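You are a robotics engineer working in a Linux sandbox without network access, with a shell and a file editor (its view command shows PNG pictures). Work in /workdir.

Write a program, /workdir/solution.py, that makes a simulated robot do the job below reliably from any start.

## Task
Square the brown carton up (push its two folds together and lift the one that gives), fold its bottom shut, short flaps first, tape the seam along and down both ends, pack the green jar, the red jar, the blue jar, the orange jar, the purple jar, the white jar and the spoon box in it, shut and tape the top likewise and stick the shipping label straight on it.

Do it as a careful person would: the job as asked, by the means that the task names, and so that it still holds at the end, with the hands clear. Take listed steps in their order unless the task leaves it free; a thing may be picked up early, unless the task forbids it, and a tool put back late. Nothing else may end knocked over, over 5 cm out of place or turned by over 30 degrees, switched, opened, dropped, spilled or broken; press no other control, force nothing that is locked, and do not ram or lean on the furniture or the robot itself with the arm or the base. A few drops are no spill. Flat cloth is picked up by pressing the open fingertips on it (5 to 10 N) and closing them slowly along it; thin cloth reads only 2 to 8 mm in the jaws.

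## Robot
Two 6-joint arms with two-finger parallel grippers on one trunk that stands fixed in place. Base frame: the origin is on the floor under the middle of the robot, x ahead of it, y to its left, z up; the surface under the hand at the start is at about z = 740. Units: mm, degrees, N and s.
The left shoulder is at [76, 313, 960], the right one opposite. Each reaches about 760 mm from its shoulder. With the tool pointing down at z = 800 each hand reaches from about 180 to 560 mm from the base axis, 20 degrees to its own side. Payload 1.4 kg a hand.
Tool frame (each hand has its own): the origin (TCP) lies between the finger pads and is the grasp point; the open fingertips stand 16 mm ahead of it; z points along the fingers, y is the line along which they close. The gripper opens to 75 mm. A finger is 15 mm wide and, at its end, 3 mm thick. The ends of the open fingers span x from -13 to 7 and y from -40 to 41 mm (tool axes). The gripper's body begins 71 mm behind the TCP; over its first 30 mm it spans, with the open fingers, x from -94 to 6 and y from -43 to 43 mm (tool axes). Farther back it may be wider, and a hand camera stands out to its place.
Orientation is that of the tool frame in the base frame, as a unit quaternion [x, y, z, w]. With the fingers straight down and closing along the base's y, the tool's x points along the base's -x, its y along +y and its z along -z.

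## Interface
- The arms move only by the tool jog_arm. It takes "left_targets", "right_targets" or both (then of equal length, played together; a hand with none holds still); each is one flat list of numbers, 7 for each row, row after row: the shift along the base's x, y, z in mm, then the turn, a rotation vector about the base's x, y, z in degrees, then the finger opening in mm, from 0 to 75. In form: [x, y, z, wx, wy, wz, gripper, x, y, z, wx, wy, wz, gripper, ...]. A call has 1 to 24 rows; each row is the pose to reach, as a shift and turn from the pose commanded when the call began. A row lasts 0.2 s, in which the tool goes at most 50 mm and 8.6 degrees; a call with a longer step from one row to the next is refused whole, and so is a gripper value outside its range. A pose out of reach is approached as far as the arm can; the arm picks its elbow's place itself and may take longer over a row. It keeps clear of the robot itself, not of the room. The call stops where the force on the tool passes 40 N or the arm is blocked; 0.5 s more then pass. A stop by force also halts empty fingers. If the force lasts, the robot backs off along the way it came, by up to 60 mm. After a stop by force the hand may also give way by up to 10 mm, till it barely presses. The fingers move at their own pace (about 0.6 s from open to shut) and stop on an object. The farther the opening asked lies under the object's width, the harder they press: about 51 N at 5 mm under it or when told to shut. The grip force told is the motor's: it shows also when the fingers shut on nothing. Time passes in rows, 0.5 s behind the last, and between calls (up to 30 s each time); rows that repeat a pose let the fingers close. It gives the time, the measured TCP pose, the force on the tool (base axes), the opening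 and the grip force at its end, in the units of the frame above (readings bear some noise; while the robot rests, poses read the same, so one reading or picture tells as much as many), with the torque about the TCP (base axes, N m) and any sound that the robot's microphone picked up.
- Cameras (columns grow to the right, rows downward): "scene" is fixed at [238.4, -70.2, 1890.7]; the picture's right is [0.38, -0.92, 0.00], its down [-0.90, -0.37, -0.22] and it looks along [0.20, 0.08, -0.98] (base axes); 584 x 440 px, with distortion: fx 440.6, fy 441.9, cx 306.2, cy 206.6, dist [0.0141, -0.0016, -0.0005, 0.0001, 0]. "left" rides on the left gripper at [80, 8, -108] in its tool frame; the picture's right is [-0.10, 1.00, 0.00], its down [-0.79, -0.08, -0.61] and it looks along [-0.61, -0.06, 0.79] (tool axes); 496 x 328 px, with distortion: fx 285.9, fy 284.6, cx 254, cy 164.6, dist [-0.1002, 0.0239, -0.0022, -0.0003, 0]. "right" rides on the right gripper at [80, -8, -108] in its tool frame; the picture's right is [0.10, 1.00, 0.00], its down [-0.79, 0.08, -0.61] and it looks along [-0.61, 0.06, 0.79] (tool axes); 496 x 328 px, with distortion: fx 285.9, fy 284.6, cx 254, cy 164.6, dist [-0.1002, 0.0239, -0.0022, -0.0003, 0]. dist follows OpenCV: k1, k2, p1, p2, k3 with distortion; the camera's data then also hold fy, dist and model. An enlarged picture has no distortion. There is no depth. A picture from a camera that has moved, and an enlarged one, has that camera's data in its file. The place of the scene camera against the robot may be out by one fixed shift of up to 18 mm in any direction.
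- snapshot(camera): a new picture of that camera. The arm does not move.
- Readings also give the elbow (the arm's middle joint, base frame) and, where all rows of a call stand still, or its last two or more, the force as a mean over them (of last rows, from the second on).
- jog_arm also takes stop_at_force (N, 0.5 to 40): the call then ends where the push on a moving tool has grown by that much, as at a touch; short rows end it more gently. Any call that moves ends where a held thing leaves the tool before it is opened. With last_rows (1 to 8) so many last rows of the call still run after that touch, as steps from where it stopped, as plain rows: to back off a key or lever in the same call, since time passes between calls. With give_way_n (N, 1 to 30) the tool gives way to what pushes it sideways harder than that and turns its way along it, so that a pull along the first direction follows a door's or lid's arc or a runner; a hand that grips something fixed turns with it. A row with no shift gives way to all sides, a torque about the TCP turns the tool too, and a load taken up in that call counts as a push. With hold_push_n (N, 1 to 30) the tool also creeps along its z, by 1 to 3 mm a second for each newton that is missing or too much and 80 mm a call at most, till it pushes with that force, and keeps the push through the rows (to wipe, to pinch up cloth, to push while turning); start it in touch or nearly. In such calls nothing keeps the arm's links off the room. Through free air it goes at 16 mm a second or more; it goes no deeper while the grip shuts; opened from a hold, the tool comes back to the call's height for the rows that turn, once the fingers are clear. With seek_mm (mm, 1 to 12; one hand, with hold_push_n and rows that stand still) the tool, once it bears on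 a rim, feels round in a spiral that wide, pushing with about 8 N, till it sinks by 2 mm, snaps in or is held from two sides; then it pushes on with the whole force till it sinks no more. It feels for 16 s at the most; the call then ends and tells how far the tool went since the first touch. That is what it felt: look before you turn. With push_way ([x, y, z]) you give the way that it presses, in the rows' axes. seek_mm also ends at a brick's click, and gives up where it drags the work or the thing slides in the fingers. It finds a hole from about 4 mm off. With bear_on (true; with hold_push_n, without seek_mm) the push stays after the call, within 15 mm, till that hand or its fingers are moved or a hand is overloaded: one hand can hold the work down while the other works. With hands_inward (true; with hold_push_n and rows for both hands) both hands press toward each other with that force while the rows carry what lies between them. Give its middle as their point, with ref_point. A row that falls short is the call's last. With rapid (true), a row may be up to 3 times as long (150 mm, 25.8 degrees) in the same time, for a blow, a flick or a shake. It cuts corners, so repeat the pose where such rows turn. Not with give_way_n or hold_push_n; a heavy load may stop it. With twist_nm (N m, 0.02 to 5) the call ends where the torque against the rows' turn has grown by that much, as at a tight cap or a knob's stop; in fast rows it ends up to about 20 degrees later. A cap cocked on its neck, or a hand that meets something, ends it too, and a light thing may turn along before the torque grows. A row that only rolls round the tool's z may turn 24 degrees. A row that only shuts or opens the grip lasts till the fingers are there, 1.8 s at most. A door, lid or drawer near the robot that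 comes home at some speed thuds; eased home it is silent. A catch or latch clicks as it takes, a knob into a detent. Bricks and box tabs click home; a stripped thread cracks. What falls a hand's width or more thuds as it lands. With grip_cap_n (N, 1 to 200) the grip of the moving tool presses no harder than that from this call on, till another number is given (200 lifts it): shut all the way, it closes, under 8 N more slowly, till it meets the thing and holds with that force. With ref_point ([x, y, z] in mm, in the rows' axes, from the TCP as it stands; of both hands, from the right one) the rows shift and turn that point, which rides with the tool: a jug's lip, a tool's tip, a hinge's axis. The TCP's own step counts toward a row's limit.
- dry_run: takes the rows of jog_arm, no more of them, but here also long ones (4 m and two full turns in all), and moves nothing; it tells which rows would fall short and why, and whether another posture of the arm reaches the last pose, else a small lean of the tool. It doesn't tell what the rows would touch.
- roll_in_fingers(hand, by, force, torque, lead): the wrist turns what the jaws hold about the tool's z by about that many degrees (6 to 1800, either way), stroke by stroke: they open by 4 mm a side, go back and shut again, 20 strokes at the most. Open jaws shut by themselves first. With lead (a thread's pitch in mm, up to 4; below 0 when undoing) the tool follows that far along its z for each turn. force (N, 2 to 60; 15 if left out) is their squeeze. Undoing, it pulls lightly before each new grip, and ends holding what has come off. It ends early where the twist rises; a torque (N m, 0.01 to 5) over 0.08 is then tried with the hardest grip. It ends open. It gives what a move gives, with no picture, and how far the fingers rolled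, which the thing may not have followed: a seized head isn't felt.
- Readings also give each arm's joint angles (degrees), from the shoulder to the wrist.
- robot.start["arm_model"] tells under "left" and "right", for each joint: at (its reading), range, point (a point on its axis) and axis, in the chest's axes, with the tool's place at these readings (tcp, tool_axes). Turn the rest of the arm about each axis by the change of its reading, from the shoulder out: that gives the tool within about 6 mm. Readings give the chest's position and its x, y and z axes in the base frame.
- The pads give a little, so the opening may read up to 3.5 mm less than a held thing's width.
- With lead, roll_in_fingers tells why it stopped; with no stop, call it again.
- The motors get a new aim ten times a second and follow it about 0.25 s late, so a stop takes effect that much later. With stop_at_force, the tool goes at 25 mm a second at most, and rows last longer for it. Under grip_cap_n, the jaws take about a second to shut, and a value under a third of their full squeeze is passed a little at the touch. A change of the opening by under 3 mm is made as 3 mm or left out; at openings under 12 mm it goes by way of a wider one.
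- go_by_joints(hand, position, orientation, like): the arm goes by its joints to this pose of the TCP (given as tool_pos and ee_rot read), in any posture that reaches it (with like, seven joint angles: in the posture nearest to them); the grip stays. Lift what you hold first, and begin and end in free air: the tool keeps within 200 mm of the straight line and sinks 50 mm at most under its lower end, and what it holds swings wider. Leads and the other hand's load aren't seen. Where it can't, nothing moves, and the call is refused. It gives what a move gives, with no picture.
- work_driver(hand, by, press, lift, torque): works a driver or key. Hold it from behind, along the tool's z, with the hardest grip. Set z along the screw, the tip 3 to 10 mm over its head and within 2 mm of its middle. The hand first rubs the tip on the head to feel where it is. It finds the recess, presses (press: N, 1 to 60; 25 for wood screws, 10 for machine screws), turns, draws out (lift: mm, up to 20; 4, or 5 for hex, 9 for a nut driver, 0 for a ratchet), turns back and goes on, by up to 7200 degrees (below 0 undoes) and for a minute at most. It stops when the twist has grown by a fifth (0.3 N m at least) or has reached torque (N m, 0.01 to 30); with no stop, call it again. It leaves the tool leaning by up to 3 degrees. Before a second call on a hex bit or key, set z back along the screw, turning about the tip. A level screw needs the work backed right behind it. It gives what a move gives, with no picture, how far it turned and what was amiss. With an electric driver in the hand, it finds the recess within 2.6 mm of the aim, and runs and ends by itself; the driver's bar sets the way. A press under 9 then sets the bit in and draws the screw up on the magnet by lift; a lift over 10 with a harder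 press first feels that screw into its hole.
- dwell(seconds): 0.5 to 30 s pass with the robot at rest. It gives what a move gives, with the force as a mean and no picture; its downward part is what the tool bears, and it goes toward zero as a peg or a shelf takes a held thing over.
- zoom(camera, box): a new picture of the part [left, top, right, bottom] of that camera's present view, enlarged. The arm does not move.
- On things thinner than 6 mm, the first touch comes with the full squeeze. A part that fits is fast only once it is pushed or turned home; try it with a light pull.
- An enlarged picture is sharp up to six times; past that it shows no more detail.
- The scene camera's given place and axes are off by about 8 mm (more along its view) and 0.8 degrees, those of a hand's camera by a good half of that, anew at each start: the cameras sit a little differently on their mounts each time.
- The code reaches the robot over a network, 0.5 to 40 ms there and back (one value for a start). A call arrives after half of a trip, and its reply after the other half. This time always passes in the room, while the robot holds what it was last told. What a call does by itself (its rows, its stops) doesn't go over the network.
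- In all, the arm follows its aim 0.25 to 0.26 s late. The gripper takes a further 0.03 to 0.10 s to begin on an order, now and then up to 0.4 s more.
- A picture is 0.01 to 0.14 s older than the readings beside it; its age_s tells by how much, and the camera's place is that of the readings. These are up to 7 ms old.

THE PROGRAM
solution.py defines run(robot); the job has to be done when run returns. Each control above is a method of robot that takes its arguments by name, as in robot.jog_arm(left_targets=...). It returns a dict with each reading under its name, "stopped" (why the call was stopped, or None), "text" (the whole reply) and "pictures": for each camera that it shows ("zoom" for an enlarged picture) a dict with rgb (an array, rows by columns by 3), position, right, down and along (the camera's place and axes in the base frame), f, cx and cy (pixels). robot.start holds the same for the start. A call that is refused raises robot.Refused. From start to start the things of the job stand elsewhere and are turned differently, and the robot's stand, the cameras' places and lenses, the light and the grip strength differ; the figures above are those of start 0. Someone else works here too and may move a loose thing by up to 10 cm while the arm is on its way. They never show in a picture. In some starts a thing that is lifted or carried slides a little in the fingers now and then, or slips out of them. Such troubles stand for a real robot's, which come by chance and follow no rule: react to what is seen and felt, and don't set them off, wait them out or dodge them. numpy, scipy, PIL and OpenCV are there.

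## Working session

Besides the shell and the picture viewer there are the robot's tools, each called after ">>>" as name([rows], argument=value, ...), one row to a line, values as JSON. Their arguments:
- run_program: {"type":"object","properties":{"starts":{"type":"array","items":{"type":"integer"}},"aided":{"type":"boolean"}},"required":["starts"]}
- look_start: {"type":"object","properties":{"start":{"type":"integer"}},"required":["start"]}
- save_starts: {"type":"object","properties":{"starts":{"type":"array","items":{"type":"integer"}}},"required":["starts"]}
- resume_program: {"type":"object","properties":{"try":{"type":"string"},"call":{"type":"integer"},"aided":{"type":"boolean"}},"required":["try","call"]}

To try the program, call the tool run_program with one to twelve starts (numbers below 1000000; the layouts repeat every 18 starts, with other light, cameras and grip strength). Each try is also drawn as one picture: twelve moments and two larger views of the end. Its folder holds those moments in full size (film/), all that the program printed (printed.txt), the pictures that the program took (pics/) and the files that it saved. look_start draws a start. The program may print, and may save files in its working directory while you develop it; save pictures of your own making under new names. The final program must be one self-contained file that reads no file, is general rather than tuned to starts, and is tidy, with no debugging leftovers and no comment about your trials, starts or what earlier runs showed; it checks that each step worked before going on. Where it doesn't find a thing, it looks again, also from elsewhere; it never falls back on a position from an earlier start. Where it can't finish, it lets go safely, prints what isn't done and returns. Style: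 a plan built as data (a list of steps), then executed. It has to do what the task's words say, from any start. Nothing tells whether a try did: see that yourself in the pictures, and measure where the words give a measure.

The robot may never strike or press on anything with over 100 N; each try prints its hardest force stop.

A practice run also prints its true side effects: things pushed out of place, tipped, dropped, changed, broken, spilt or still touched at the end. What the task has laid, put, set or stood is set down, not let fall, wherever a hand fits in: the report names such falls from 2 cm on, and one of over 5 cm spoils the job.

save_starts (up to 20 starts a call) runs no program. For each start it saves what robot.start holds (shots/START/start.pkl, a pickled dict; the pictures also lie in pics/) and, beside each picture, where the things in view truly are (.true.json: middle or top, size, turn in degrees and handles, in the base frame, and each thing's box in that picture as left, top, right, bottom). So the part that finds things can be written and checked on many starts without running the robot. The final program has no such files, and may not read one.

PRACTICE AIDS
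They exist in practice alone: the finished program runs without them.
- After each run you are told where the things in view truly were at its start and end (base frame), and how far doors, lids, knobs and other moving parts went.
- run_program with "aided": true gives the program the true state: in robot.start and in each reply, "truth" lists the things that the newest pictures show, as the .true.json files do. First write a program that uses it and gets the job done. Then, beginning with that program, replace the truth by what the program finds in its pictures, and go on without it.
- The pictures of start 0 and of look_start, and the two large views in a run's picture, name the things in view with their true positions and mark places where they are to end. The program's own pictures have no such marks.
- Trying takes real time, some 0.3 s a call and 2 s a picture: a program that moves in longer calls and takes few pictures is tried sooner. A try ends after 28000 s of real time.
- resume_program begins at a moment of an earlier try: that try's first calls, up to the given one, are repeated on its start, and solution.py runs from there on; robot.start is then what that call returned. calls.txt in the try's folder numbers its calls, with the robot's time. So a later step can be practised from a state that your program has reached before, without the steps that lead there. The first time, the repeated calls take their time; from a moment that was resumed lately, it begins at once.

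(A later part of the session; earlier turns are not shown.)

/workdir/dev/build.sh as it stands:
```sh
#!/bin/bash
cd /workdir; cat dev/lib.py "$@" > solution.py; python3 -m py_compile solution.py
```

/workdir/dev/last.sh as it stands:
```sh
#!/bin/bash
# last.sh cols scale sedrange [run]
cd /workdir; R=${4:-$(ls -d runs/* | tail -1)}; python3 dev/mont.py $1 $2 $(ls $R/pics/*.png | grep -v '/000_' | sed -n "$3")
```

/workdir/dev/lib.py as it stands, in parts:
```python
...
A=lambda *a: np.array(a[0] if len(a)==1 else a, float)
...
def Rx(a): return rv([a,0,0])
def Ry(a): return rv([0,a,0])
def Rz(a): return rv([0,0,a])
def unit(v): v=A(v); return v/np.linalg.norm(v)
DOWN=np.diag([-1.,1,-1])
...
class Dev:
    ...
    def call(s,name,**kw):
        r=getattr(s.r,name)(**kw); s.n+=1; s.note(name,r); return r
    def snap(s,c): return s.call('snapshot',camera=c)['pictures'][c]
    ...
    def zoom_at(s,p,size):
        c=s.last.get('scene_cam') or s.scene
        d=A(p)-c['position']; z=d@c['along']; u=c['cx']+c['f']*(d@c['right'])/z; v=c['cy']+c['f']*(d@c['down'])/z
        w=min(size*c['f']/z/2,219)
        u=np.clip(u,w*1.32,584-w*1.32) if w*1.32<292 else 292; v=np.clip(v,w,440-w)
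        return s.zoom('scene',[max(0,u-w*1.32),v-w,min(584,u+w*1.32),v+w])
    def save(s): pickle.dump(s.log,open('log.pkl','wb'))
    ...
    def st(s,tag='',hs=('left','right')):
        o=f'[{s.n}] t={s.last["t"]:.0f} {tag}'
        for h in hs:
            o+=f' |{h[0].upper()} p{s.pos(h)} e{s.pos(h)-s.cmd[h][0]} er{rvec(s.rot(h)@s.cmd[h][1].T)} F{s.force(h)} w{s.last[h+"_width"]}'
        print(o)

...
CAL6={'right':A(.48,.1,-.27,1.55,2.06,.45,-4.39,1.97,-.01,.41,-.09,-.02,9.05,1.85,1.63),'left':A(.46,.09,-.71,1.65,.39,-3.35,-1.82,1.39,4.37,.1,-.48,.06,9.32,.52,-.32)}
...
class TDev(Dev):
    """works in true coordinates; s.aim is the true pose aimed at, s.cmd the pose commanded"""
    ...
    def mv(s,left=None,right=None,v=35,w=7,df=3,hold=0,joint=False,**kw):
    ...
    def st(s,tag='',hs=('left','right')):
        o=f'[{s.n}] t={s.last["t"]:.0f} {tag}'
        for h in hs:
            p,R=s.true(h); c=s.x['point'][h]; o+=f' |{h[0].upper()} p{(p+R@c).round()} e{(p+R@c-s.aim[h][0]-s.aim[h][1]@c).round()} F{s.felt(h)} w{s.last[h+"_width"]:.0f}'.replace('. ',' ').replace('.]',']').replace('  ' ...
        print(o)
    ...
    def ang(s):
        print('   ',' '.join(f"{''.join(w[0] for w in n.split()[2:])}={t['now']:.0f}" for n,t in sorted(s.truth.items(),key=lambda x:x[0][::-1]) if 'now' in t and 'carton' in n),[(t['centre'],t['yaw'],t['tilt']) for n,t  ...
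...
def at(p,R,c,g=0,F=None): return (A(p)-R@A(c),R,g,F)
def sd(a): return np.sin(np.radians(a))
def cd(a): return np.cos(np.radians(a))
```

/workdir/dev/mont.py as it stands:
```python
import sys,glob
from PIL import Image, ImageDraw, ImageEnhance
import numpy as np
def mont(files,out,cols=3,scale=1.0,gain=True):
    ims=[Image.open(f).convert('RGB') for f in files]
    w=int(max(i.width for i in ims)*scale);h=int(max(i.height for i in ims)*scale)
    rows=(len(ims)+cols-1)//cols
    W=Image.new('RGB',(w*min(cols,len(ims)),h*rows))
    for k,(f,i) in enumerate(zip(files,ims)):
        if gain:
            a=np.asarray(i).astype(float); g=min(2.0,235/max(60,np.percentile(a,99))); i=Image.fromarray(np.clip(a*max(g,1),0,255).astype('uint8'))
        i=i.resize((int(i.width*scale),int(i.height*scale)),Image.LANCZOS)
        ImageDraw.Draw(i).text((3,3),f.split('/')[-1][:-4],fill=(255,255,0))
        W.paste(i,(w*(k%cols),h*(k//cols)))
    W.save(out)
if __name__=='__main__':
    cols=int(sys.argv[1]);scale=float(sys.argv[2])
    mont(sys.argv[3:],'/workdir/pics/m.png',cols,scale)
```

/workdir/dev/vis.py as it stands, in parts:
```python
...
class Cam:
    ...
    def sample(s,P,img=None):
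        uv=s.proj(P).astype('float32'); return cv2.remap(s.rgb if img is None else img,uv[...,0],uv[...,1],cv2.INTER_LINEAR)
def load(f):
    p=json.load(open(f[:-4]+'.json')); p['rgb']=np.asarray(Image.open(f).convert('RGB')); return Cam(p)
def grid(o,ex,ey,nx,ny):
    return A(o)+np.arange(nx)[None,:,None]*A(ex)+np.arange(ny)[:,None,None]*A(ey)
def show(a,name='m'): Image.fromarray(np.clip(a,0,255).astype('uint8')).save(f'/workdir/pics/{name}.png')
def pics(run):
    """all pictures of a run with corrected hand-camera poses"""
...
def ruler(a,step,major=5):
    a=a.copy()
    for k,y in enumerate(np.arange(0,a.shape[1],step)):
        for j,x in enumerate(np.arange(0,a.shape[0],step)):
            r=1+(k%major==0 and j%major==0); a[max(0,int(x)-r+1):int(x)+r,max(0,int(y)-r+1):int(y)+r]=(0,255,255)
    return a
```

```bash
cd /workdir; cat > dev/rl.py <<'E'
import sys,glob; sys.path.insert(0,'/workdir/dev')
from lib import *
run=sys.argv[4] if len(sys.argv)>4 else sorted(glob.glob('/workdir/runs/*'))[-1].split('/')[-1]
L=pickle.load(open(f'/workdir/runs/{run}/log.pkl','rb'))
class Rb: pass
for e in L:
    if 'state' in e and int(sys.argv[1])<=e['n']<=int(sys.argv[2]) and e['kind']=='jog':
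        r=Rb(); r.start=dict(e); d=TDev(r,e['cal'],e['state']); d.st(hs=[h for h in('left','right') if h[0] in sys.argv[3]])
E
python3 dev/rl.py 2 14 lr; head -9 runs/013_start6/printed.txt
```

```text
[2] t=5  |L p[358 121 743] e[0 0 0] F[-0.2 0.1 0.1] w0 |R p[ 358 -262 750] e[ 0 -1 0] F[ 0.3 0.6 -1.5] w34
[3] t=6  |L p[359 113 745] e[ 1 -2 2] F[ 0.2 -5.8 -4.2] w0 |R p[ 357 -253 751] e[-1 2 1] F[ 0.4 4 -2.3] w35
[4] t=7  |L p[359 111 747] e[ 1 -4 4] F[ 0.6 -13.5 -4.3] w0 |R p[ 356 -251 751] e[-2 4 1] F[ 0.3 11 -0.7] w35
[5] t=8  |L p[359 110 746] e[ 1 -5 3] F[ 0.5 -13.7 -3 ] w0 |R p[ 356 -250 758] e[-2 4 -0] F[-1.1 9.7 5.2] w35
[6] t=8  |L p[359 110 746] e[ 1 -5 3] F[ 0.4 -13.6 -2.9] w0 |R p[ 355 -250 765] e[-3 4 -1] F[-1.6 9.2 7.4] w35
[7] t=9  |L p[359 110 746] e[ 1 -5 3] F[ 0.4 -11.8 -1.7] w0 |R p[ 355 -248 780] e[-3 3 -1] F[-0.8 9.3 4.4] w35
[8] t=10  |L p[359 111 746] e[ 1 -4 3] F[ 0.5 -11.8 -3.3] w0 |R p[ 356 -239 806] e[-2 2 -1] F[-0.2 9  1.9] w35
[9] t=12  |L p[359 112 745] e[ 1 -3 3] F[ 0.5 -9.1 -3.3] w0 |R p[ 356 -228 827] e[-2 0 -1] F[0 7.2 0.2] w35
[10] t=13  |L p[359 113 745] e[ 1 -2 2] F[ 0.2 -5.7 -2 ] w0 |R p[ 356 -216 844] e[-2 -4 -2] F[0.1 5.2 0.8] w35
[11] t=14  |L p[359 117 744] e[ 1 1 -0] F[-0 -3.8 -1.1] w0 |R p[ 358 -199 858] e[-0 -7 -2] F[-0.2 5.1 -0.1] w35
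[12] t=15  |L p[358 91 742] e[-0 18 -5] F[ 0.2 -12.7 -11.2] w0 |R p[ 357 -203 874] e[-1 -2 -1] F[-0.3 1.8 1 ] w34
[13] t=16  |L p[359 87 742] e[-0 0 -0] F[0 0.1 0.3] w0 |R p[ 357 -208 875] e[-0 -0 -0] F[ 0.2 0.5 -1.3] w34
[14] t=18  |L p[358 86 741] e[ 0 0 -0] F[-0.1 0.3 0.6] w0 |R p[ 357 -211 876] e[ 0 -0 0] F[ 0  0.1 -0.3] w34
    bw=178 lw=2 rw=2 bbf=0 lbf=0 rbf=-0 fbf=0 [([373.0, 6.0, 742.0], -90.0, 0)]
    bw=178 lw=2 rw=2 bbf=0 lbf=0 rbf=-0 fbf=0 [([373.0, 6.0, 742.0], -90.0, 0)]
    bw=176 lw=4 rw=4 bbf=0 lbf=0 rbf=-0 fbf=0 [([373.0, 6.0, 742.0], -90.0, 0)]
    bw=173 lw=7 rw=7 bbf=0 lbf=0 rbf=-0 fbf=0 [([373.0, 5.0, 742.0], -90.0, 0)]
    bw=167 lw=13 rw=13 bbf=0 lbf=0 rbf=-0 fbf=0 [([373.0, 5.0, 742.0], -90.0, 0)]
    bw=156 lw=24 rw=24 bbf=0 lbf=0 rbf=-0 fbf=0 [([373.0, 5.0, 742.0], -90.0, 0)]
    bw=148 lw=32 rw=32 bbf=0 lbf=0 rbf=-0 fbf=0 [([373.0, 5.0, 742.0], -90.0, 0)]
    bw=140 lw=40 rw=40 bbf=0 lbf=0 rbf=-0 fbf=0 [([373.0, 5.0, 742.0], -90.0, 0)]
    bw=131 lw=49 rw=49 bbf=0 lbf=0 rbf=-0 fbf=0 [([373.0, 8.0, 742.0], -90.0, 0)]
```

```bash
cd /workdir; cat > dev/e7.py <<'E'
def run(robot):
    d=TDev(robot,CAL6)
    try:
        lam=22; w=34
        C=A(373,-70,0); RL=Rx(-25)@Ry(-10)@DOWN; RR=Rx(lam)@Ry(-15)@DOWN
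        cl=A(0,-3,16); cr=A(0,-w/2,16); d.x['point']={'left':cl,'right':cr}
        L0=C+[-15,185,742.8]
        def arc(t):
            dz=np.interp(t,[20,70],[1,3.5-w*sd(lam)])
            return C+[-15,-35,743.5]+150*A(0,-cd(t),sd(t))+[0,0,dz]+[0,-np.interp(t,[20,70],[0,1])*(3.5+dz*cd(max(t,70)))/sd(max(t,70)),0]
        R0=arc(2)
        d.mv(left=at(L0+[0,6,130],RL,cl),right=at(R0+[0,-6,130],RR,cr,w),joint=True)
        d.mv(left=at(L0+[0,6,0],RL,cl),right=at(R0+[0,-6,0],RR,cr,w),v=15,hold=2)
        def go(steps):
            W=[],[]
            for t,f in steps:
                P=arc(t); L=L0+[0,np.interp(t,[45,100],[0,4]),0]; u=unit(L-P)
                W[0].append(at(L,RL,cl,0,-f*u*[1,1,0])); W[1].append(at(P,RR,cr,w,f*u+[0,0,-2*(t>90)]))
            d.mv(left=W[0],right=W[1],v=12); d.ang()
        go([(2,4),(2,12),(5,13),(8,13),(14,12),(25,11),(35,8),(45,5),(55,3),(70,2),(85,2),(98,2)])
        d.st(); go([(80,0),(60,0),(40,0),(25,0)]); go([(40,3),(60,3),(80,2),(98,2)])
        d.call('dwell',seconds=30); d.ang(); d.st(); go([(80,0),(60,0),(40,0),(25,0)]);  d.call('dwell',seconds=30); d.ang()
    finally: d.save()
E
dev/build.sh dev/e7.py
```

```text
(no output)
```

>>> run_program(starts=[6], aided=true)

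```text
start 6: the program ran to its end; ended at 86 s after 9 calls; force stops 0; side effects: carton back is still touched; picture: runs/014_start6/film.png
truly, at the start (base frame, mm): brown carton middle [373.0, 5.0, 742.0], turned -90.0 degrees; green jar middle [244.0, 161.0, 768.0], turned 162.0 degrees; brown carton inside top [333.0, 5.0, 818.0], turned -90.0 degrees; red jar middle [242.0, 236.0, 768.0], turned 97.0 degrees; blue jar middle [449.0, 180.0, 768.0], turned 134.0 degrees; orange jar middle [317.0, 239.0, 768.0], turned -89.0 degrees; purple jar middle [575.0, 93.0, 768.0], turned -171.0 degrees; white jar middle [446.0, 279.0, 768.0], turned -28.0 degrees; spoon box middle [600.0, 204.0, 756.0], turned 100.0 degrees; shipping label middle [483.0, -465.0, 815.0], turned -90.0 degrees; brown carton front bottom flap middle [289.0, 5.0, 742.0], turned to 0.0 degrees (shut 90.0, open 0.0); brown carton left bottom flap middle [293.0, 40.0, 748.0], turned to 0.0 degrees (shut 90.0, open 0.0); brown carton back bottom flap middle [289.0, -145.0, 751.0], turned to 0.0 degrees (shut 90.0, open 0.0); brown carton left wall middle [373.0, 40.0, 748.0], turned to 2.0 degrees (shut 90.0, open 0.0); brown carton back wall middle [373.0, -145.0, 751.0], turned to 178.0 degrees (shut 90.0, open 0.0); brown carton right bottom flap middle [293.0, -180.0, 744.0], turned to -0.0 degrees (shut 90.0, open 0.0)
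truly, at the end (base frame, mm): brown carton middle [378.0, 7.0, 742.0], turned -90.0 degrees; green jar middle [244.0, 161.0, 768.0], turned 162.0 degrees; brown carton inside top [338.0, 7.0, 818.0], turned -90.0 degrees; red jar middle [242.0, 236.0, 768.0], turned 97.0 degrees; blue jar middle [449.0, 180.0, 768.0], turned 134.0 degrees; orange jar middle [317.0, 239.0, 768.0], turned -89.0 degrees; purple jar middle [575.0, 93.0, 768.0], turned -171.0 degrees; white jar middle [446.0, 279.0, 768.0], turned -28.0 degrees; spoon box middle [600.0, 204.0, 756.0], turned 100.0 degrees; shipping label middle [483.0, -465.0, 815.0], turned -90.0 degrees; brown carton right wall middle [377.0, -170.0, 778.0], turned to 28.3 degrees (shut 90.0, open 0.0); brown carton left wall middle [378.0, 52.0, 781.0], turned to 28.3 degrees (shut 90.0, open 0.0); brown carton left bottom flap middle [298.0, 52.0, 781.0], turned to 0.0 degrees (shut 90.0, open 0.0); brown carton right bottom flap middle [297.0, -170.0, 777.0], turned to -0.0 degrees (shut 90.0, open 0.0); brown carton back wall middle [377.0, -125.0, 817.0], turned to 151.7 degrees (shut 90.0, open 0.0); brown carton back bottom flap middle [294.0, -125.0, 817.0], turned to 0.0 degrees (shut 90.0, open 0.0)
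truly, parts that move: brown carton front bottom flap turns from 90 (shut) to 0 (open) degrees: 0 at the start, 0 to 0 on the way, 0 at the end; brown carton left bottom flap turns from 90 (shut) to 0 (open) degrees: 0 at the start, 0 to 0 on the way, 0 at the end; brown carton back bottom flap turns from 90 (shut) to 0 (open) degrees: 0 at the start, 0 to 0 on the way, 0 at the end; brown carton left wall turns from 90 (shut) to 0 (open) degrees: 2 at the start, 2 to 101.9 on the way, 28.3 at the end; brown carton back wall turns from 90 (shut) to 0 (open) degrees: 178 at the start, 78.1 to 178 on the way, 151.7 at the end; brown carton right bottom flap turns from 90 (shut) to 0 (open) degrees: -0 at the start, -0 to -0 on the way, -0 at the end; brown carton right wall turns from 90 (shut) to 0 (open) degrees: 2 at the start, 2 to 101.9 on the way, 28.3 at the end; brown carton left top flap turns from 90 (shut) to 0 (open) degrees: 0 at the start, 0 to 0.3 on the way, 0.3 at the end
    bw=85 lw=95 rw=95 bbf=0 lbf=0 rbf=-0 fbf=0 ltf=0 [([374.0, 7.0, 743.0], -90.0, 1)]
[4] t=12  |L p[359 121 743] e[1 3 0] F[ 0.4 -5.9 -7.1] w0 |R p[357 -92 889] e[-1 -3 6] F[ 2.6  8.1 -17.5] w34
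    bw=152 lw=28 rw=28 bbf=0 lbf=0 rbf=-0 fbf=0 ltf=0 [([374.0, 8.0, 742.0], -90.0, 0)]
    bw=80 lw=100 rw=100 bbf=0 lbf=0 rbf=-0 fbf=0 ltf=0 [([376.0, -4.0, 743.0], -90.0, 1)]
    bw=78 lw=102 rw=102 bbf=0 lbf=0 rbf=-0 fbf=0 ltf=0 [([376.0, -7.0, 743.0], -90.0, 1)]
[7] t=51  |L p[359 119 743] e[ 1 -0 0] F[ 0.1 -0.7 0.4] w0 |R p[357 -92 883] e[-1 -3 -0] F[ 0.5 3.5 -5.5] w35
    bw=152 lw=28 rw=28 bbf=0 lbf=0 rbf=-0 fbf=0 ltf=0 [([378.0, 7.0, 742.0], -90.0, 0)]
    bw=152 lw=28 rw=28 bbf=0 lbf=0 rbf=-0 fbf=0 ltf=0 [([378.0, 7.0, 742.0], -90.0, 0)]
```

```bash
cd /workdir; python3 - <<'E'
s=open('dev/e7.py').read()
a=s.index('        d.st(); go([(80,0)'); b=s.index('    finally')
s=s[:a]+'''        def off():
            d.mv(right=[at(arc(85)+[0,0,8],RR,cr,w,[0,0,0]),at(arc(85)+[0,-130,8],RR,cr,w)],v=20,hold=2); d.ang()
        off(); d.call('dwell',seconds=10); d.ang()
        d.mv(right=at(arc(30)+[0,-10,20],RR,cr,w)); go([(45,3),(60,3),(80,2),(95,2)])
        d.call('dwell',seconds=30); d.ang(); d.st(); off();  d.call('dwell',seconds=30); d.ang()
'''+s[b:]
s=s.replace('(98,2)])','(95,2)])')
open('dev/e7.py','w').write(s)
E
dev/build.sh dev/e7.py
```

```text
(no output)
```

>>> run_program(starts=[6], aided=true)

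```text
start 6: the program ran to its end; ended at 94 s after 11 calls; force stops 0; side effects: none; picture: runs/015_start6/film.png
truly, at the start (base frame, mm): brown carton middle [373.0, 5.0, 742.0], turned -90.0 degrees; green jar middle [244.0, 161.0, 768.0], turned 162.0 degrees; brown carton inside top [333.0, 5.0, 818.0], turned -90.0 degrees; red jar middle [242.0, 236.0, 768.0], turned 97.0 degrees; blue jar middle [449.0, 180.0, 768.0], turned 134.0 degrees; orange jar middle [317.0, 239.0, 768.0], turned -89.0 degrees; purple jar middle [575.0, 93.0, 768.0], turned -171.0 degrees; white jar middle [446.0, 279.0, 768.0], turned -28.0 degrees; spoon box middle [600.0, 204.0, 756.0], turned 100.0 degrees; shipping label middle [483.0, -465.0, 815.0], turned -90.0 degrees; brown carton front bottom flap middle [289.0, 5.0, 742.0], turned to 0.0 degrees (shut 90.0, open 0.0); brown carton left bottom flap middle [293.0, 40.0, 748.0], turned to 0.0 degrees (shut 90.0, open 0.0); brown carton back bottom flap middle [289.0, -145.0, 751.0], turned to 0.0 degrees (shut 90.0, open 0.0); brown carton left wall middle [373.0, 40.0, 748.0], turned to 2.0 degrees (shut 90.0, open 0.0); brown carton back wall middle [373.0, -145.0, 751.0], turned to 178.0 degrees (shut 90.0, open 0.0); brown carton right bottom flap middle [293.0, -180.0, 744.0], turned to -0.0 degrees (shut 90.0, open 0.0)
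truly, at the end (base frame, mm): brown carton middle [375.0, 0.0, 742.0], turned -90.0 degrees; green jar middle [244.0, 161.0, 768.0], turned 162.0 degrees; brown carton inside top [335.0, 0.0, 818.0], turned -90.0 degrees; red jar middle [242.0, 236.0, 768.0], turned 97.0 degrees; blue jar middle [449.0, 180.0, 768.0], turned 134.0 degrees; orange jar middle [317.0, 239.0, 768.0], turned -89.0 degrees; purple jar middle [575.0, 93.0, 768.0], turned -171.0 degrees; white jar middle [446.0, 279.0, 768.0], turned -28.0 degrees; spoon box middle [600.0, 204.0, 756.0], turned 100.0 degrees; shipping label middle [483.0, -465.0, 815.0], turned -90.0 degrees; brown carton left wall middle [375.0, 46.0, 783.0], turned to 30.4 degrees (shut 90.0, open 0.0); brown carton left bottom flap middle [295.0, 47.0, 783.0], turned to 0.0 degrees (shut 90.0, open 0.0); brown carton left top flap middle [455.0, 46.0, 783.0], turned to 0.0 degrees (shut 90.0, open 0.0); brown carton front bottom flap middle [291.0, 0.0, 742.0], turned to 0.1 degrees (shut 90.0, open 0.0); brown carton back wall middle [374.0, -129.0, 821.0], turned to 149.6 degrees (shut 90.0, open 0.0); brown carton right wall middle [374.0, -176.0, 780.0], turned to 30.4 degrees (shut 90.0, open 0.0)
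truly, parts that move: brown carton front bottom flap turns from 90 (shut) to 0 (open) degrees: 0 at the start, 0 to 0.1 on the way, 0.1 at the end; brown carton left bottom flap turns from 90 (shut) to 0 (open) degrees: 0 at the start, 0 to 0 on the way, 0 at the end; brown carton back bottom flap turns from 90 (shut) to 0 (open) degrees: 0 at the start, 0 to 0 on the way, 0 at the end; brown carton left wall turns from 90 (shut) to 0 (open) degrees: 2 at the start, 2 to 93.4 on the way, 30.4 at the end; brown carton back wall turns from 90 (shut) to 0 (open) degrees: 178 at the start, 86.6 to 178 on the way, 149.6 at the end; brown carton right bottom flap turns from 90 (shut) to 0 (open) degrees: -0 at the start, -0 to -0 on the way, -0 at the end; brown carton right wall turns from 90 (shut) to 0 (open) degrees: 2 at the start, 2 to 93.4 on the way, 30.4 at the end; brown carton left top flap turns from 90 (shut) to 0 (open) degrees: 0 at the start, 0 to 0 on the way, 0 at the end
    bw=87 lw=93 rw=93 bbf=0 lbf=0 rbf=-0 fbf=0 ltf=0 [([374.0, 8.0, 743.0], -90.0, 1)]
    bw=148 lw=32 rw=32 bbf=0 lbf=0 rbf=-0 fbf=0 ltf=0 [([374.0, 7.0, 742.0], -90.0, 0)]
    bw=148 lw=32 rw=32 bbf=0 lbf=0 rbf=-0 fbf=0 ltf=0 [([374.0, 7.0, 742.0], -90.0, 0)]
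    bw=150 lw=30 rw=32 bbf=0 lbf=0 rbf=-0 fbf=0 ltf=0 [([375.0, 0.0, 742.0], -90.0, 0)]
    bw=150 lw=30 rw=32 bbf=0 lbf=0 rbf=-0 fbf=0 ltf=0 [([375.0, 0.0, 742.0], -90.0, 0)]
[9] t=61  |L p[359 114 745] e[ 1 -5 2] F[-0.2 1  1.2] w0 |R p[355 -94 883] e[-3 2 -1] F[ 0.1 0 -0.2] w34
    bw=150 lw=30 rw=30 bbf=0 lbf=0 rbf=-0 fbf=0 ltf=0 [([375.0, 0.0, 742.0], -90.0, 0)]
    bw=150 lw=30 rw=30 bbf=0 lbf=0 rbf=-0 fbf=0 ltf=0 [([375.0, 0.0, 742.0], -90.0, 0)]
```

```bash
cd /workdir; python3 - <<'E'
s=open('dev/e7.py').read()
a=s.index('        off(); d.call'); b=s.index('    finally')
s=s[:a]+'''        d.mv(right=(None,None,w,[0,1.5,-6]),hold=2); d.ang()
        d.mv(left=at(L0+[0,130,130],RL,cl,0,[0,0,0]),hold=1); d.st('left off'); d.ang()
        for i in range(2): d.call('dwell',seconds=30); d.ang(); d.st()
        d.zoom_at(C+[0,0,800],420); d.snap('left'); d.snap('right')
        off();  d.call('dwell',seconds=30); d.ang()
'''+s[b:]
open('dev/e7.py','w').write(s)
E
dev/build.sh dev/e7.py; ls pics; python3 - <<'E'
import sys; sys.path.insert(0,'/workdir/dev')
from vis import *
import glob
print(glob.glob('/workdir/runs/00[234]*/pics/*zoom*.png'))
E
```

```text
m.png
m0.png
m1.png
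m2.png
['/workdir/runs/002_start4/pics/004_zoom.png', '/workdir/runs/002_start4/pics/008_zoom.png', '/workdir/runs/002_start4/pics/005_zoom.png', '/workdir/runs/002_start4/pics/007_zoom.png', '/workdir/runs/002_start4/pics/009_zoom.png', '/workdir/runs/002_start4/pics/001_zoom.png', '/workdir/runs/002_start4/pics/006_zoom.png', '/workdir/runs/002_start4/pics/003_zoom.png', '/workdir/runs/002_start4/pics/002_zoom.png', '/workdir/runs/004_start4/pics/011_zoom.png', '/workdir/runs/004_start4/pics/008_zoom.png', '/workdir/runs/004_start4/pics/006_zoom.png', '/workdir/runs/004_start4/pics/013_zoom.png', '/workdir/runs/004_start4/pics/003_zoom.png']
```

>>> run_program(starts=[6], aided=true)

```text
start 6: the program ran to its end; ended at 110 s after 13 calls; force stops 0; side effects: none; picture: runs/016_start6/film.png
truly, at the start (base frame, mm): brown carton middle [373.0, 5.0, 742.0], turned -90.0 degrees; green jar middle [244.0, 161.0, 768.0], turned 162.0 degrees; brown carton inside top [333.0, 5.0, 818.0], turned -90.0 degrees; red jar middle [242.0, 236.0, 768.0], turned 97.0 degrees; blue jar middle [449.0, 180.0, 768.0], turned 134.0 degrees; orange jar middle [317.0, 239.0, 768.0], turned -89.0 degrees; purple jar middle [575.0, 93.0, 768.0], turned -171.0 degrees; white jar middle [446.0, 279.0, 768.0], turned -28.0 degrees; spoon box middle [600.0, 204.0, 756.0], turned 100.0 degrees; shipping label middle [483.0, -465.0, 815.0], turned -90.0 degrees; brown carton front bottom flap middle [289.0, 5.0, 742.0], turned to 0.0 degrees (shut 90.0, open 0.0); brown carton left bottom flap middle [293.0, 40.0, 748.0], turned to 0.0 degrees (shut 90.0, open 0.0); brown carton back bottom flap middle [289.0, -145.0, 751.0], turned to 0.0 degrees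 (shut 90.0, open 0.0); brown carton left wall middle [373.0, 40.0, 748.0], turned to 2.0 degrees (shut 90.0, open 0.0); brown carton back wall middle [373.0, -145.0, 751.0], turned to 178.0 degrees (shut 90.0, open 0.0); brown carton right bottom flap middle [293.0, -180.0, 744.0], turned to -0.0 degrees (shut 90.0, open 0.0)
truly, at the end (base frame, mm): brown carton middle [373.0, 9.0, 742.0], turned -90.0 degrees; green jar middle [244.0, 161.0, 768.0], turned 162.0 degrees; brown carton inside top [333.0, 9.0, 818.0], turned -90.0 degrees; red jar middle [242.0, 236.0, 768.0], turned 97.0 degrees; blue jar middle [449.0, 180.0, 768.0], turned 134.0 degrees; orange jar middle [317.0, 239.0, 768.0], turned -89.0 degrees; purple jar middle [575.0, 93.0, 768.0], turned -171.0 degrees; white jar middle [446.0, 279.0, 768.0], turned -28.0 degrees; spoon box middle [600.0, 204.0, 756.0], turned 100.0 degrees; shipping label middle [483.0, -465.0, 815.0], turned -90.0 degrees; brown carton right wall middle [373.0, -152.0, 798.0], turned to 48.3 degrees (shut 90.0, open 0.0); brown carton right bottom flap middle [293.0, -152.0, 798.0], turned to -0.0 degrees (shut 90.0, open 0.0); brown carton back wall middle [373.0, -90.0, 858.0], turned to 131.7 degrees (shut 90.0, open 0.0); brown carton back bottom flap middle [289.0, -90.0, 858.0], turned to 0.0 degrees (shut 90.0, open 0.0); brown carton right top flap middle [453.0, -152.0, 798.0], turned to -0.0 degrees (shut 90.0, open 0.0); red tape gun middle [406.0, -331.0, 769.0], turned 2.0 degrees
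truly, parts that move: brown carton front bottom flap turns from 90 (shut) to 0 (open) degrees: 0 at the start, 0 to 0 on the way, 0 at the end; brown carton left bottom flap turns from 90 (shut) to 0 (open) degrees: 0 at the start, 0 to 0 on the way, 0 at the end; brown carton back bottom flap turns from 90 (shut) to 0 (open) degrees: 0 at the start, 0 to 0 on the way, 0 at the end; brown carton left wall turns from 90 (shut) to 0 (open) degrees: 2 at the start, 2 to 99.4 on the way, 99.4 at the end; brown carton back wall turns from 90 (shut) to 0 (open) degrees: 178 at the start, 80.6 to 178 on the way, 131.7 at the end; brown carton right bottom flap turns from 90 (shut) to 0 (open) degrees: -0 at the start, -0 to -0 on the way, -0 at the end; brown carton right wall turns from 90 (shut) to 0 (open) degrees: 2 at the start, 2 to 99.4 on the way, 48.3 at the end; brown carton left top flap turns from 90 (shut) to 0 (open) degrees: 0 at the start, 0 to 0 on the way, 0 at the end
    bw=87 lw=93 rw=93 bbf=0 lbf=0 rbf=-0 fbf=0 ltf=0 [([374.0, 9.0, 743.0], -90.0, 1)]
    bw=87 lw=93 rw=93 bbf=0 lbf=0 rbf=-0 fbf=0 ltf=0 [([374.0, 8.0, 743.0], -90.0, 1)]
[6] t=15 left off |L p[358 245 872] e[-0 0 -1] F[-0.4 1.5 3.1] w0 |R p[360 -82 891] e[ 2 15 8] F[ 0.9 -1 -9.1] w34
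    bw=81 lw=99 rw=99 bbf=0 lbf=0 rbf=-0 fbf=0 btf=0 ltf=0 [([373.0, 8.0, 742.0], -90.0, 0)]
    bw=81 lw=99 rw=99 bbf=0 lbf=0 rbf=-0 fbf=0 btf=0 ltf=0 [([374.0, 8.0, 742.0], -90.0, 0)]
[7] t=46  |L p[358 245 872] e[ 0 0 -1] F[-0.3 1.1 2.2] w0 |R p[360 -81 891] e[ 2 15 8] F[ 0.7 -1.8 -8 ] w34
    bw=81 lw=99 rw=99 bbf=0 lbf=0 rbf=0 fbf=0 btf=0 ltf=0 [([374.0, 8.0, 742.0], -90.0, 0)]
[8] t=76  |L p[358 245 872] e[ 0 -0 -0] F[-0.3 0.7 1.4] w0 |R p[360 -81 891] e[ 2 15 8] F[ 0.6 -1.8 -7.9] w34
    bw=132 lw=99 rw=48 bbf=0 lbf=0 rbf=-0 fbf=0 btf=0 ltf=0 rtf=-0 [([373.0, 9.0, 742.0], -90.0, 0)]
    bw=132 lw=99 rw=48 bbf=0 lbf=0 rbf=-0 fbf=0 btf=0 ltf=0 rtf=-0 [([373.0, 9.0, 742.0], -90.0, 0)]
```

```bash
cd /workdir; python3 - <<'E'
s=open('dev/e7.py').read()
a=s.index("        d.mv(left=at(L0+[0,130,130]"); b=s.index('    finally')
s=s[:a]+'''        d.mv(left=[at(L0+[0,12,2],RL,cl,0,[0,0,0]),at(L0+[0,12,22],RL,cl),at(L0+[0,5,22],RL,cl)],v=15)
        d.mv(right=at(arc(90),RR,cr,w,[0,0,0]),hold=1); d.ang()
        S=A(0,-140,0)
        d.mv(left=at(L0+S+[0,3.5,22],RL,cl),right=at(arc(90)+S,RR,cr,w),v=12,hold=1); d.ang(); d.st()
        d.mv(right=at(arc(105)+S,RR,cr,w,[0,1,-4]),v=10,hold=1); d.ang()
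        d.mv(left=at(L0+S+[0,160,160],RL,cl,0,[0,0,0]),hold=1);  d.mv(left=at(L0+[0,130,230],RL,cl,0,[0,0,0]))
        cu=A(0,w/2,16); d.x['point']['right']=cu
        top=lambda t: C+S+[-15,-35,747]+150*A(0,-cd(t),sd(t))+[0,24,0]
        for t in(120,135,150,165,172,177):
            d.mv(right=at(top(t),Rx(0 if t>140 else 10)@Ry(-15)@DOWN,cu,w,[0,0,-1]),v=12,hold=1); d.st(f't{t}',['right']); d.ang()
        d.call('dwell',seconds=2); d.zoom_at(C+[0,0,800],420)
        for t in(160,140,120,105,90):
            d.mv(right=at(top(t)+[0,0,5],Ry(-15)@DOWN,cu,w,[0,0,0]),v=12,hold=1); d.ang()
        d.mv(right=at(top(90)+[0,0,40],Ry(-15)@DOWN,cu,w,[0,0,0]),v=12,hold=1); d.call('dwell',seconds=10); d.ang()
'''+s[b:]
open('dev/e7.py','w').write(s)
E
dev/build.sh dev/e7.py
```

```text
(no output)
```

>>> run_program(starts=[6], aided=true)

```text
start 6: the program ran to its end; ended at 55 s after 26 calls; force stops 5, the hardest at 61 N; side effects: none; picture: runs/017_start6/film.png
truly, at the start (base frame, mm): brown carton middle [373.0, 5.0, 742.0], turned -90.0 degrees; green jar middle [244.0, 161.0, 768.0], turned 162.0 degrees; brown carton inside top [333.0, 5.0, 818.0], turned -90.0 degrees; red jar middle [242.0, 236.0, 768.0], turned 97.0 degrees; blue jar middle [449.0, 180.0, 768.0], turned 134.0 degrees; orange jar middle [317.0, 239.0, 768.0], turned -89.0 degrees; purple jar middle [575.0, 93.0, 768.0], turned -171.0 degrees; white jar middle [446.0, 279.0, 768.0], turned -28.0 degrees; spoon box middle [600.0, 204.0, 756.0], turned 100.0 degrees; shipping label middle [483.0, -465.0, 815.0], turned -90.0 degrees; brown carton front bottom flap middle [289.0, 5.0, 742.0], turned to 0.0 degrees (shut 90.0, open 0.0); brown carton left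 bottom flap middle [293.0, 40.0, 748.0], turned to 0.0 degrees (shut 90.0, open 0.0); brown carton back bottom flap middle [289.0, -145.0, 751.0], turned to 0.0 degrees (shut 90.0, open 0.0); brown carton left wall middle [373.0, 40.0, 748.0], turned to 2.0 degrees (shut 90.0, open 0.0); brown carton back wall middle [373.0, -145.0, 751.0], turned to 178.0 degrees (shut 90.0, open 0.0); brown carton right bottom flap middle [293.0, -180.0, 744.0], turned to -0.0 degrees (shut 90.0, open 0.0)
truly, at the end (base frame, mm): brown carton middle [370.0, -142.0, 742.0], turned -88.0 degrees; green jar middle [244.0, 161.0, 768.0], turned 162.0 degrees; brown carton inside top [330.0, -143.0, 818.0], turned -88.0 degrees; red jar middle [242.0, 236.0, 768.0], turned 97.0 degrees; blue jar middle [449.0, 180.0, 768.0], turned 134.0 degrees; orange jar middle [317.0, 239.0, 768.0], turned -89.0 degrees; purple jar middle [575.0, 93.0, 768.0], turned -171.0 degrees; white jar middle [446.0, 279.0, 768.0], turned -28.0 degrees; spoon box middle [600.0, 204.0, 756.0], turned 100.0 degrees; shipping label middle [483.0, -465.0, 815.0], turned -90.0 degrees; brown carton back wall middle [370.0, -145.0, 895.0], turned to 91.2 degrees (shut 90.0, open 0.0); brown carton back bottom flap middle [286.0, -148.0, 895.0], turned to 0.0 degrees (shut 90.0, open 0.0); brown carton right wall middle [374.0, -255.0, 819.0], turned to 88.8 degrees (shut 90.0, open 0.0); brown carton right bottom flap middle [294.0, -258.0, 818.0], turned to 0.0 degrees (shut 90.0, open 0.0); brown carton back top flap middle [453.0, -142.0, 895.0], turned to 0.0 degrees (shut 90.0, open 0.0); brown carton right top flap middle [453.0, -252.0, 818.0], turned to 0.0 degrees (shut 90.0, open 0.0)
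truly, parts that move: brown carton front bottom flap turns from 90 (shut) to 0 (open) degrees: 0 at the start, 0 to 0.2 on the way, 0.2 at the end; brown carton left bottom flap turns from 90 (shut) to 0 (open) degrees: 0 at the start, 0 to 0 on the way, 0 at the end; brown carton back bottom flap turns from 90 (shut) to 0 (open) degrees: 0 at the start, 0 to 0 on the way, 0 at the end; brown carton left wall turns from 90 (shut) to 0 (open) degrees: 2 at the start, 2 to 101.7 on the way, 97.7 at the end; brown carton back wall turns from 90 (shut) to 0 (open) degrees: 178 at the start, 45 to 178 on the way, 91.2 at the end; brown carton right bottom flap turns from 90 (shut) to 0 (open) degrees: -0 at the start, -0 to -0 on the way, 0 at the end; brown carton right wall turns from 90 (shut) to 0 (open) degrees: 2 at the start, 2 to 135 on the way, 88.8 at the end; brown carton left top flap turns from 90 (shut) to 0 (open) degrees: 0 at the start, 0 to 3.1 on the way, 3.1 at the end
 lbf=0 rbf=-0 fbf=0 ltf=3 [([376.0, -99.0, 742.0], -87.0, 0)]
[12] t=25 t120 |R p[ 364 -121 891] e[ 6 25 14] F[ 1.2 -4.5 -8.2] w33
    bw=66 lw=98 rw=114 bbf=0 lbf=0 rbf=-0 fbf=0 btf=0 ltf=3 [([376.0, -99.0, 742.0], -87.0, 0)]
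[13] t=27 t135 |R p[ 363 -104 860] e[ 5 11 6] F[ 0.3 -1.2 -5 ] w34
    bw=45 lw=98 rw=135 bbf=0 lbf=0 rbf=-0 fbf=0 btf=0 ltf=3 [([376.0, -130.0, 742.0], -87.0, 0)]
[14] stopped in row 5 (right hand): the force on the tool passed its limit at 50 N (the readings are from after the stop); the commanded pose is now the measured one | []
[14] t=29 t150 |R p[364 -97 853] e[-0 0 0] F[-0  0.1 -0.3] w34
    bw=45 lw=98 rw=135 bbf=0 lbf=0 rbf=-0 fbf=0 btf=0 ltf=3 [([377.0, -126.0, 742.0], -87.0, 0)]
[15] stopped in row 3 (right hand): the force on the tool passed its limit at 56 N (the readings are from after the stop); the commanded pose is now the measured one | []
[15] t=30 t165 |R p[364 -94 852] e[ 0 -0 0] F[-0.1 -0.1 0.5] w34
    bw=45 lw=98 rw=135 bbf=0 lbf=0 rbf=-0 fbf=0 btf=0 ltf=3 [([378.0, -124.0, 742.0], -87.0, 0)]
[16] stopped in row 3 (right hand): the force on the tool passed its limit at 61 N (the readings are from after the stop); the commanded pose is now the measured one | []
[16] t=32 t172 |R p[365 -93 853] e[ 0 0 -0] F[-0 -0.1 0.1] w34
    bw=45 lw=98 rw=135 bbf=0 lbf=0 rbf=-0 fbf=0 btf=0 ltf=3 [([378.0, -124.0, 742.0], -86.0, 0)]
[17] stopped in row 3 (right hand): the force on the tool passed its limit at 54 N (the readings are from after the stop); the commanded pose is now the measured one | []
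[17] t=33 t177 |R p[365 -93 852] e[0 0 0] F[ 0.2 0.3 -0.9] w34
    bw=45 lw=98 rw=135 bbf=0 lbf=0 rbf=-0 fbf=0 btf=0 ltf=3 [([379.0, -123.0, 742.0], -86.0, 0)]
[20] stopped in row 3 (right hand): the force on the tool passed its limit at 51 N (the readings are from after the stop); the commanded pose is now the measured one | []
    bw=45 lw=98 rw=135 bbf=0 lbf=0 rbf=-0 fbf=0 btf=0 ltf=3 rtf=-0 [([380.0, -120.0, 742.0], -86.0, 0)]
    bw=45 lw=98 rw=135 bbf=0 lbf=0 rbf=0 fbf=0 btf=0 ltf=3 rtf=0 [([379.0, -119.0, 742.0], -87.0, 0)]
    bw=60 lw=98 rw=120 bbf=0 lbf=0 rbf=0 fbf=0 btf=0 ltf=3 rtf=0 [([370.0, -142.0, 742.0], -88.0, 0)]
    bw=75 lw=98 rw=105 bbf=0 lbf=0 rbf=0 fbf=0 btf=0 ltf=3 rtf=0 [([370.0, -142.0, 742.0], -88.0, 0)]
    bw=91 lw=98 rw=89 bbf=0 lbf=0 rbf=0 fbf=0 btf=0 ltf=3 rtf=0 [([370.0, -142.0, 742.0], -88.0, 0)]
    bw=91 lw=98 rw=89 bbf=0 lbf=0 rbf=0 fbf=0 btf=0 ltf=3 rtf=0 [([370.0, -142.0, 742.0], -88.0, 0)]
```

```bash
cd /workdir
cat dev/t4.py dev/t5.py; ls runs/006_start6/pics/*.png runs/007_start6/pics/*.png | grep -v 000_
```

```text
from vis import *
C=pics('006_start6'); Rg=Rz(2); O=A(314,-352,0)
def view(c,x0,y0,z,s,nx,ny): return ruler(c.sample(grid(O+Rg@A(x0,y0,z),Rg@A(s,0,0),Rg@A(0,-s,0),nx,ny))*1.6,10/s)
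a=np.hstack([view(C[k],170,50,z,.2,500,500) for k,z in((7,793),(7,770),(7,745))])
b=np.hstack([view(C[k],170,50,z,.2,500,500) for k,z in((4,793),(4,770),(4,745))])
show(np.vstack([a,b]))
from vis import *
np.set_printoptions(precision=2)
X=[];Y=[]
for run in('005_start5','005_start6','006_start6','007_start6'):
  for e in pickle.load(open(f'runs/{run}/log.pkl','rb')):
    if e['kind']!='jog': continue
    for h in('left','right'):
        q=q6(e[h+'_joint angles']); qc=ik(h,*e['cmd'][h][:2]); P,Ax,p,R=fk_all(h,q)
        if qc[2]<25 or qc[0]>900: continue
        F=A(e[h+'_force']);T=A(e[h+'_torque']); tau=A([Ax[j]@(T+np.cross((p-P[j])/1000,F)) for j in range(6)])
        X.append(q-qc);Y.append(tau)
        if run[:3] in('006','007') and np.linalg.norm(F)>2.4: print(run[:3],e['n'],h[0],'dq',q-qc,'tau',tau)
X=A(X);Y=A(Y); print('kp',np.degrees((X*Y).sum(0)/(X*X).sum(0))); print('free dq rms',X[:200].std(0),X[:200].mean(0))
runs/006_start6/pics/003_right.png
runs/006_start6/pics/004_zoom.png
runs/006_start6/pics/006_right.png
runs/006_start6/pics/007_zoom.png
runs/006_start6/pics/008_zoom.png
runs/006_start6/pics/011_right.png
runs/006_start6/pics/013_right.png
runs/006_start6/pics/014_zoom.png
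runs/006_start6/pics/018_zoom.png
runs/006_start6/pics/019_right.png
runs/006_start6/pics/023_zoom.png
runs/006_start6/pics/024_right.png
runs/007_start6/pics/003_zoom.png
runs/007_start6/pics/008_zoom.png
runs/007_start6/pics/012_zoom.png
runs/007_start6/pics/016_zoom.png
runs/007_start6/pics/019_zoom.png
```

```bash
cd /workdir; dev/last.sh 3 0.8 '1,20p' runs/007_start6 && python3 -c "
from PIL import Image
print(Image.open('/workdir/pics/m.png').size)"
```

```text
(1401, 708)
```

```bash
cd /workdir; cat > dev/t7.py <<'E'
from vis import *
C=pics('006_start6'); Rg=Rz(2); O=A(314,-352,0)
def view(c,x0,y0,z,s,nx,ny): return ruler(c.sample(grid(O+Rg@A(x0,y0,z),Rg@A(s,0,0),Rg@A(0,-s,0),nx,ny))*1.5,10/s)
a=np.hstack([view(C[3],-70,100,770,.4,850,440),np.pad(C[8].rgb[:440,:550],((0,0),(0,0),(0,0)))])
b=np.hstack([C[7].rgb[:,:466]*1.5 if C[7].rgb.shape[0]==328 else C[7].rgb[:328,:466],C[4].rgb[:328,:467]*1.5,C[23].rgb[60:388,60:527]])
print(a.shape,b.shape)
show(np.vstack([a,b]))
E
cd dev; python3 t7.py
```

```text
Traceback (most recent call last):
  File "/workdir/dev/t7.py", line 5, in <module>
    b=np.hstack([C[7].rgb[:,:466]*1.5 if C[7].rgb.shape[0]==328 else C[7].rgb[:328,:466],C[4].rgb[:328,:467]*1.5,C[23].rgb[60:388,60:527]])
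ValueError: all the input array dimensions except for the concatenation axis must match exactly, but along dimension 0, the array at index 0 has size 324 and the array at index 2 has size 328
```

View /workdir/pics/m.png

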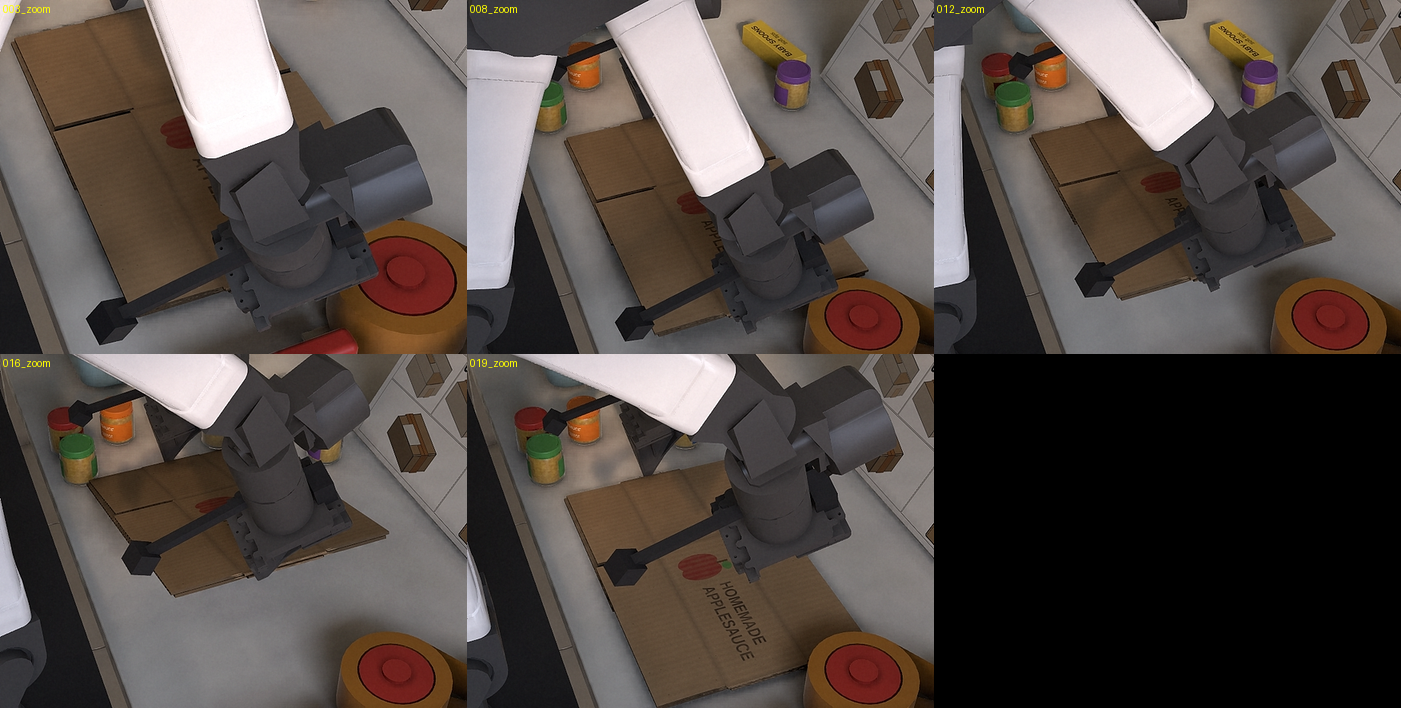

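```bash
cd /workdir/dev; sed -i 's/^b=np.hstack.*/b=np.hstack([C[7].rgb[:324,:466]*1.5,C[4].rgb[:324,:467]*1.5,C[23].rgb[60:384,60:527]])/' t7.py; python3 t7.py
```

```text
(440, 1400, 3) (324, 1400, 3)
```

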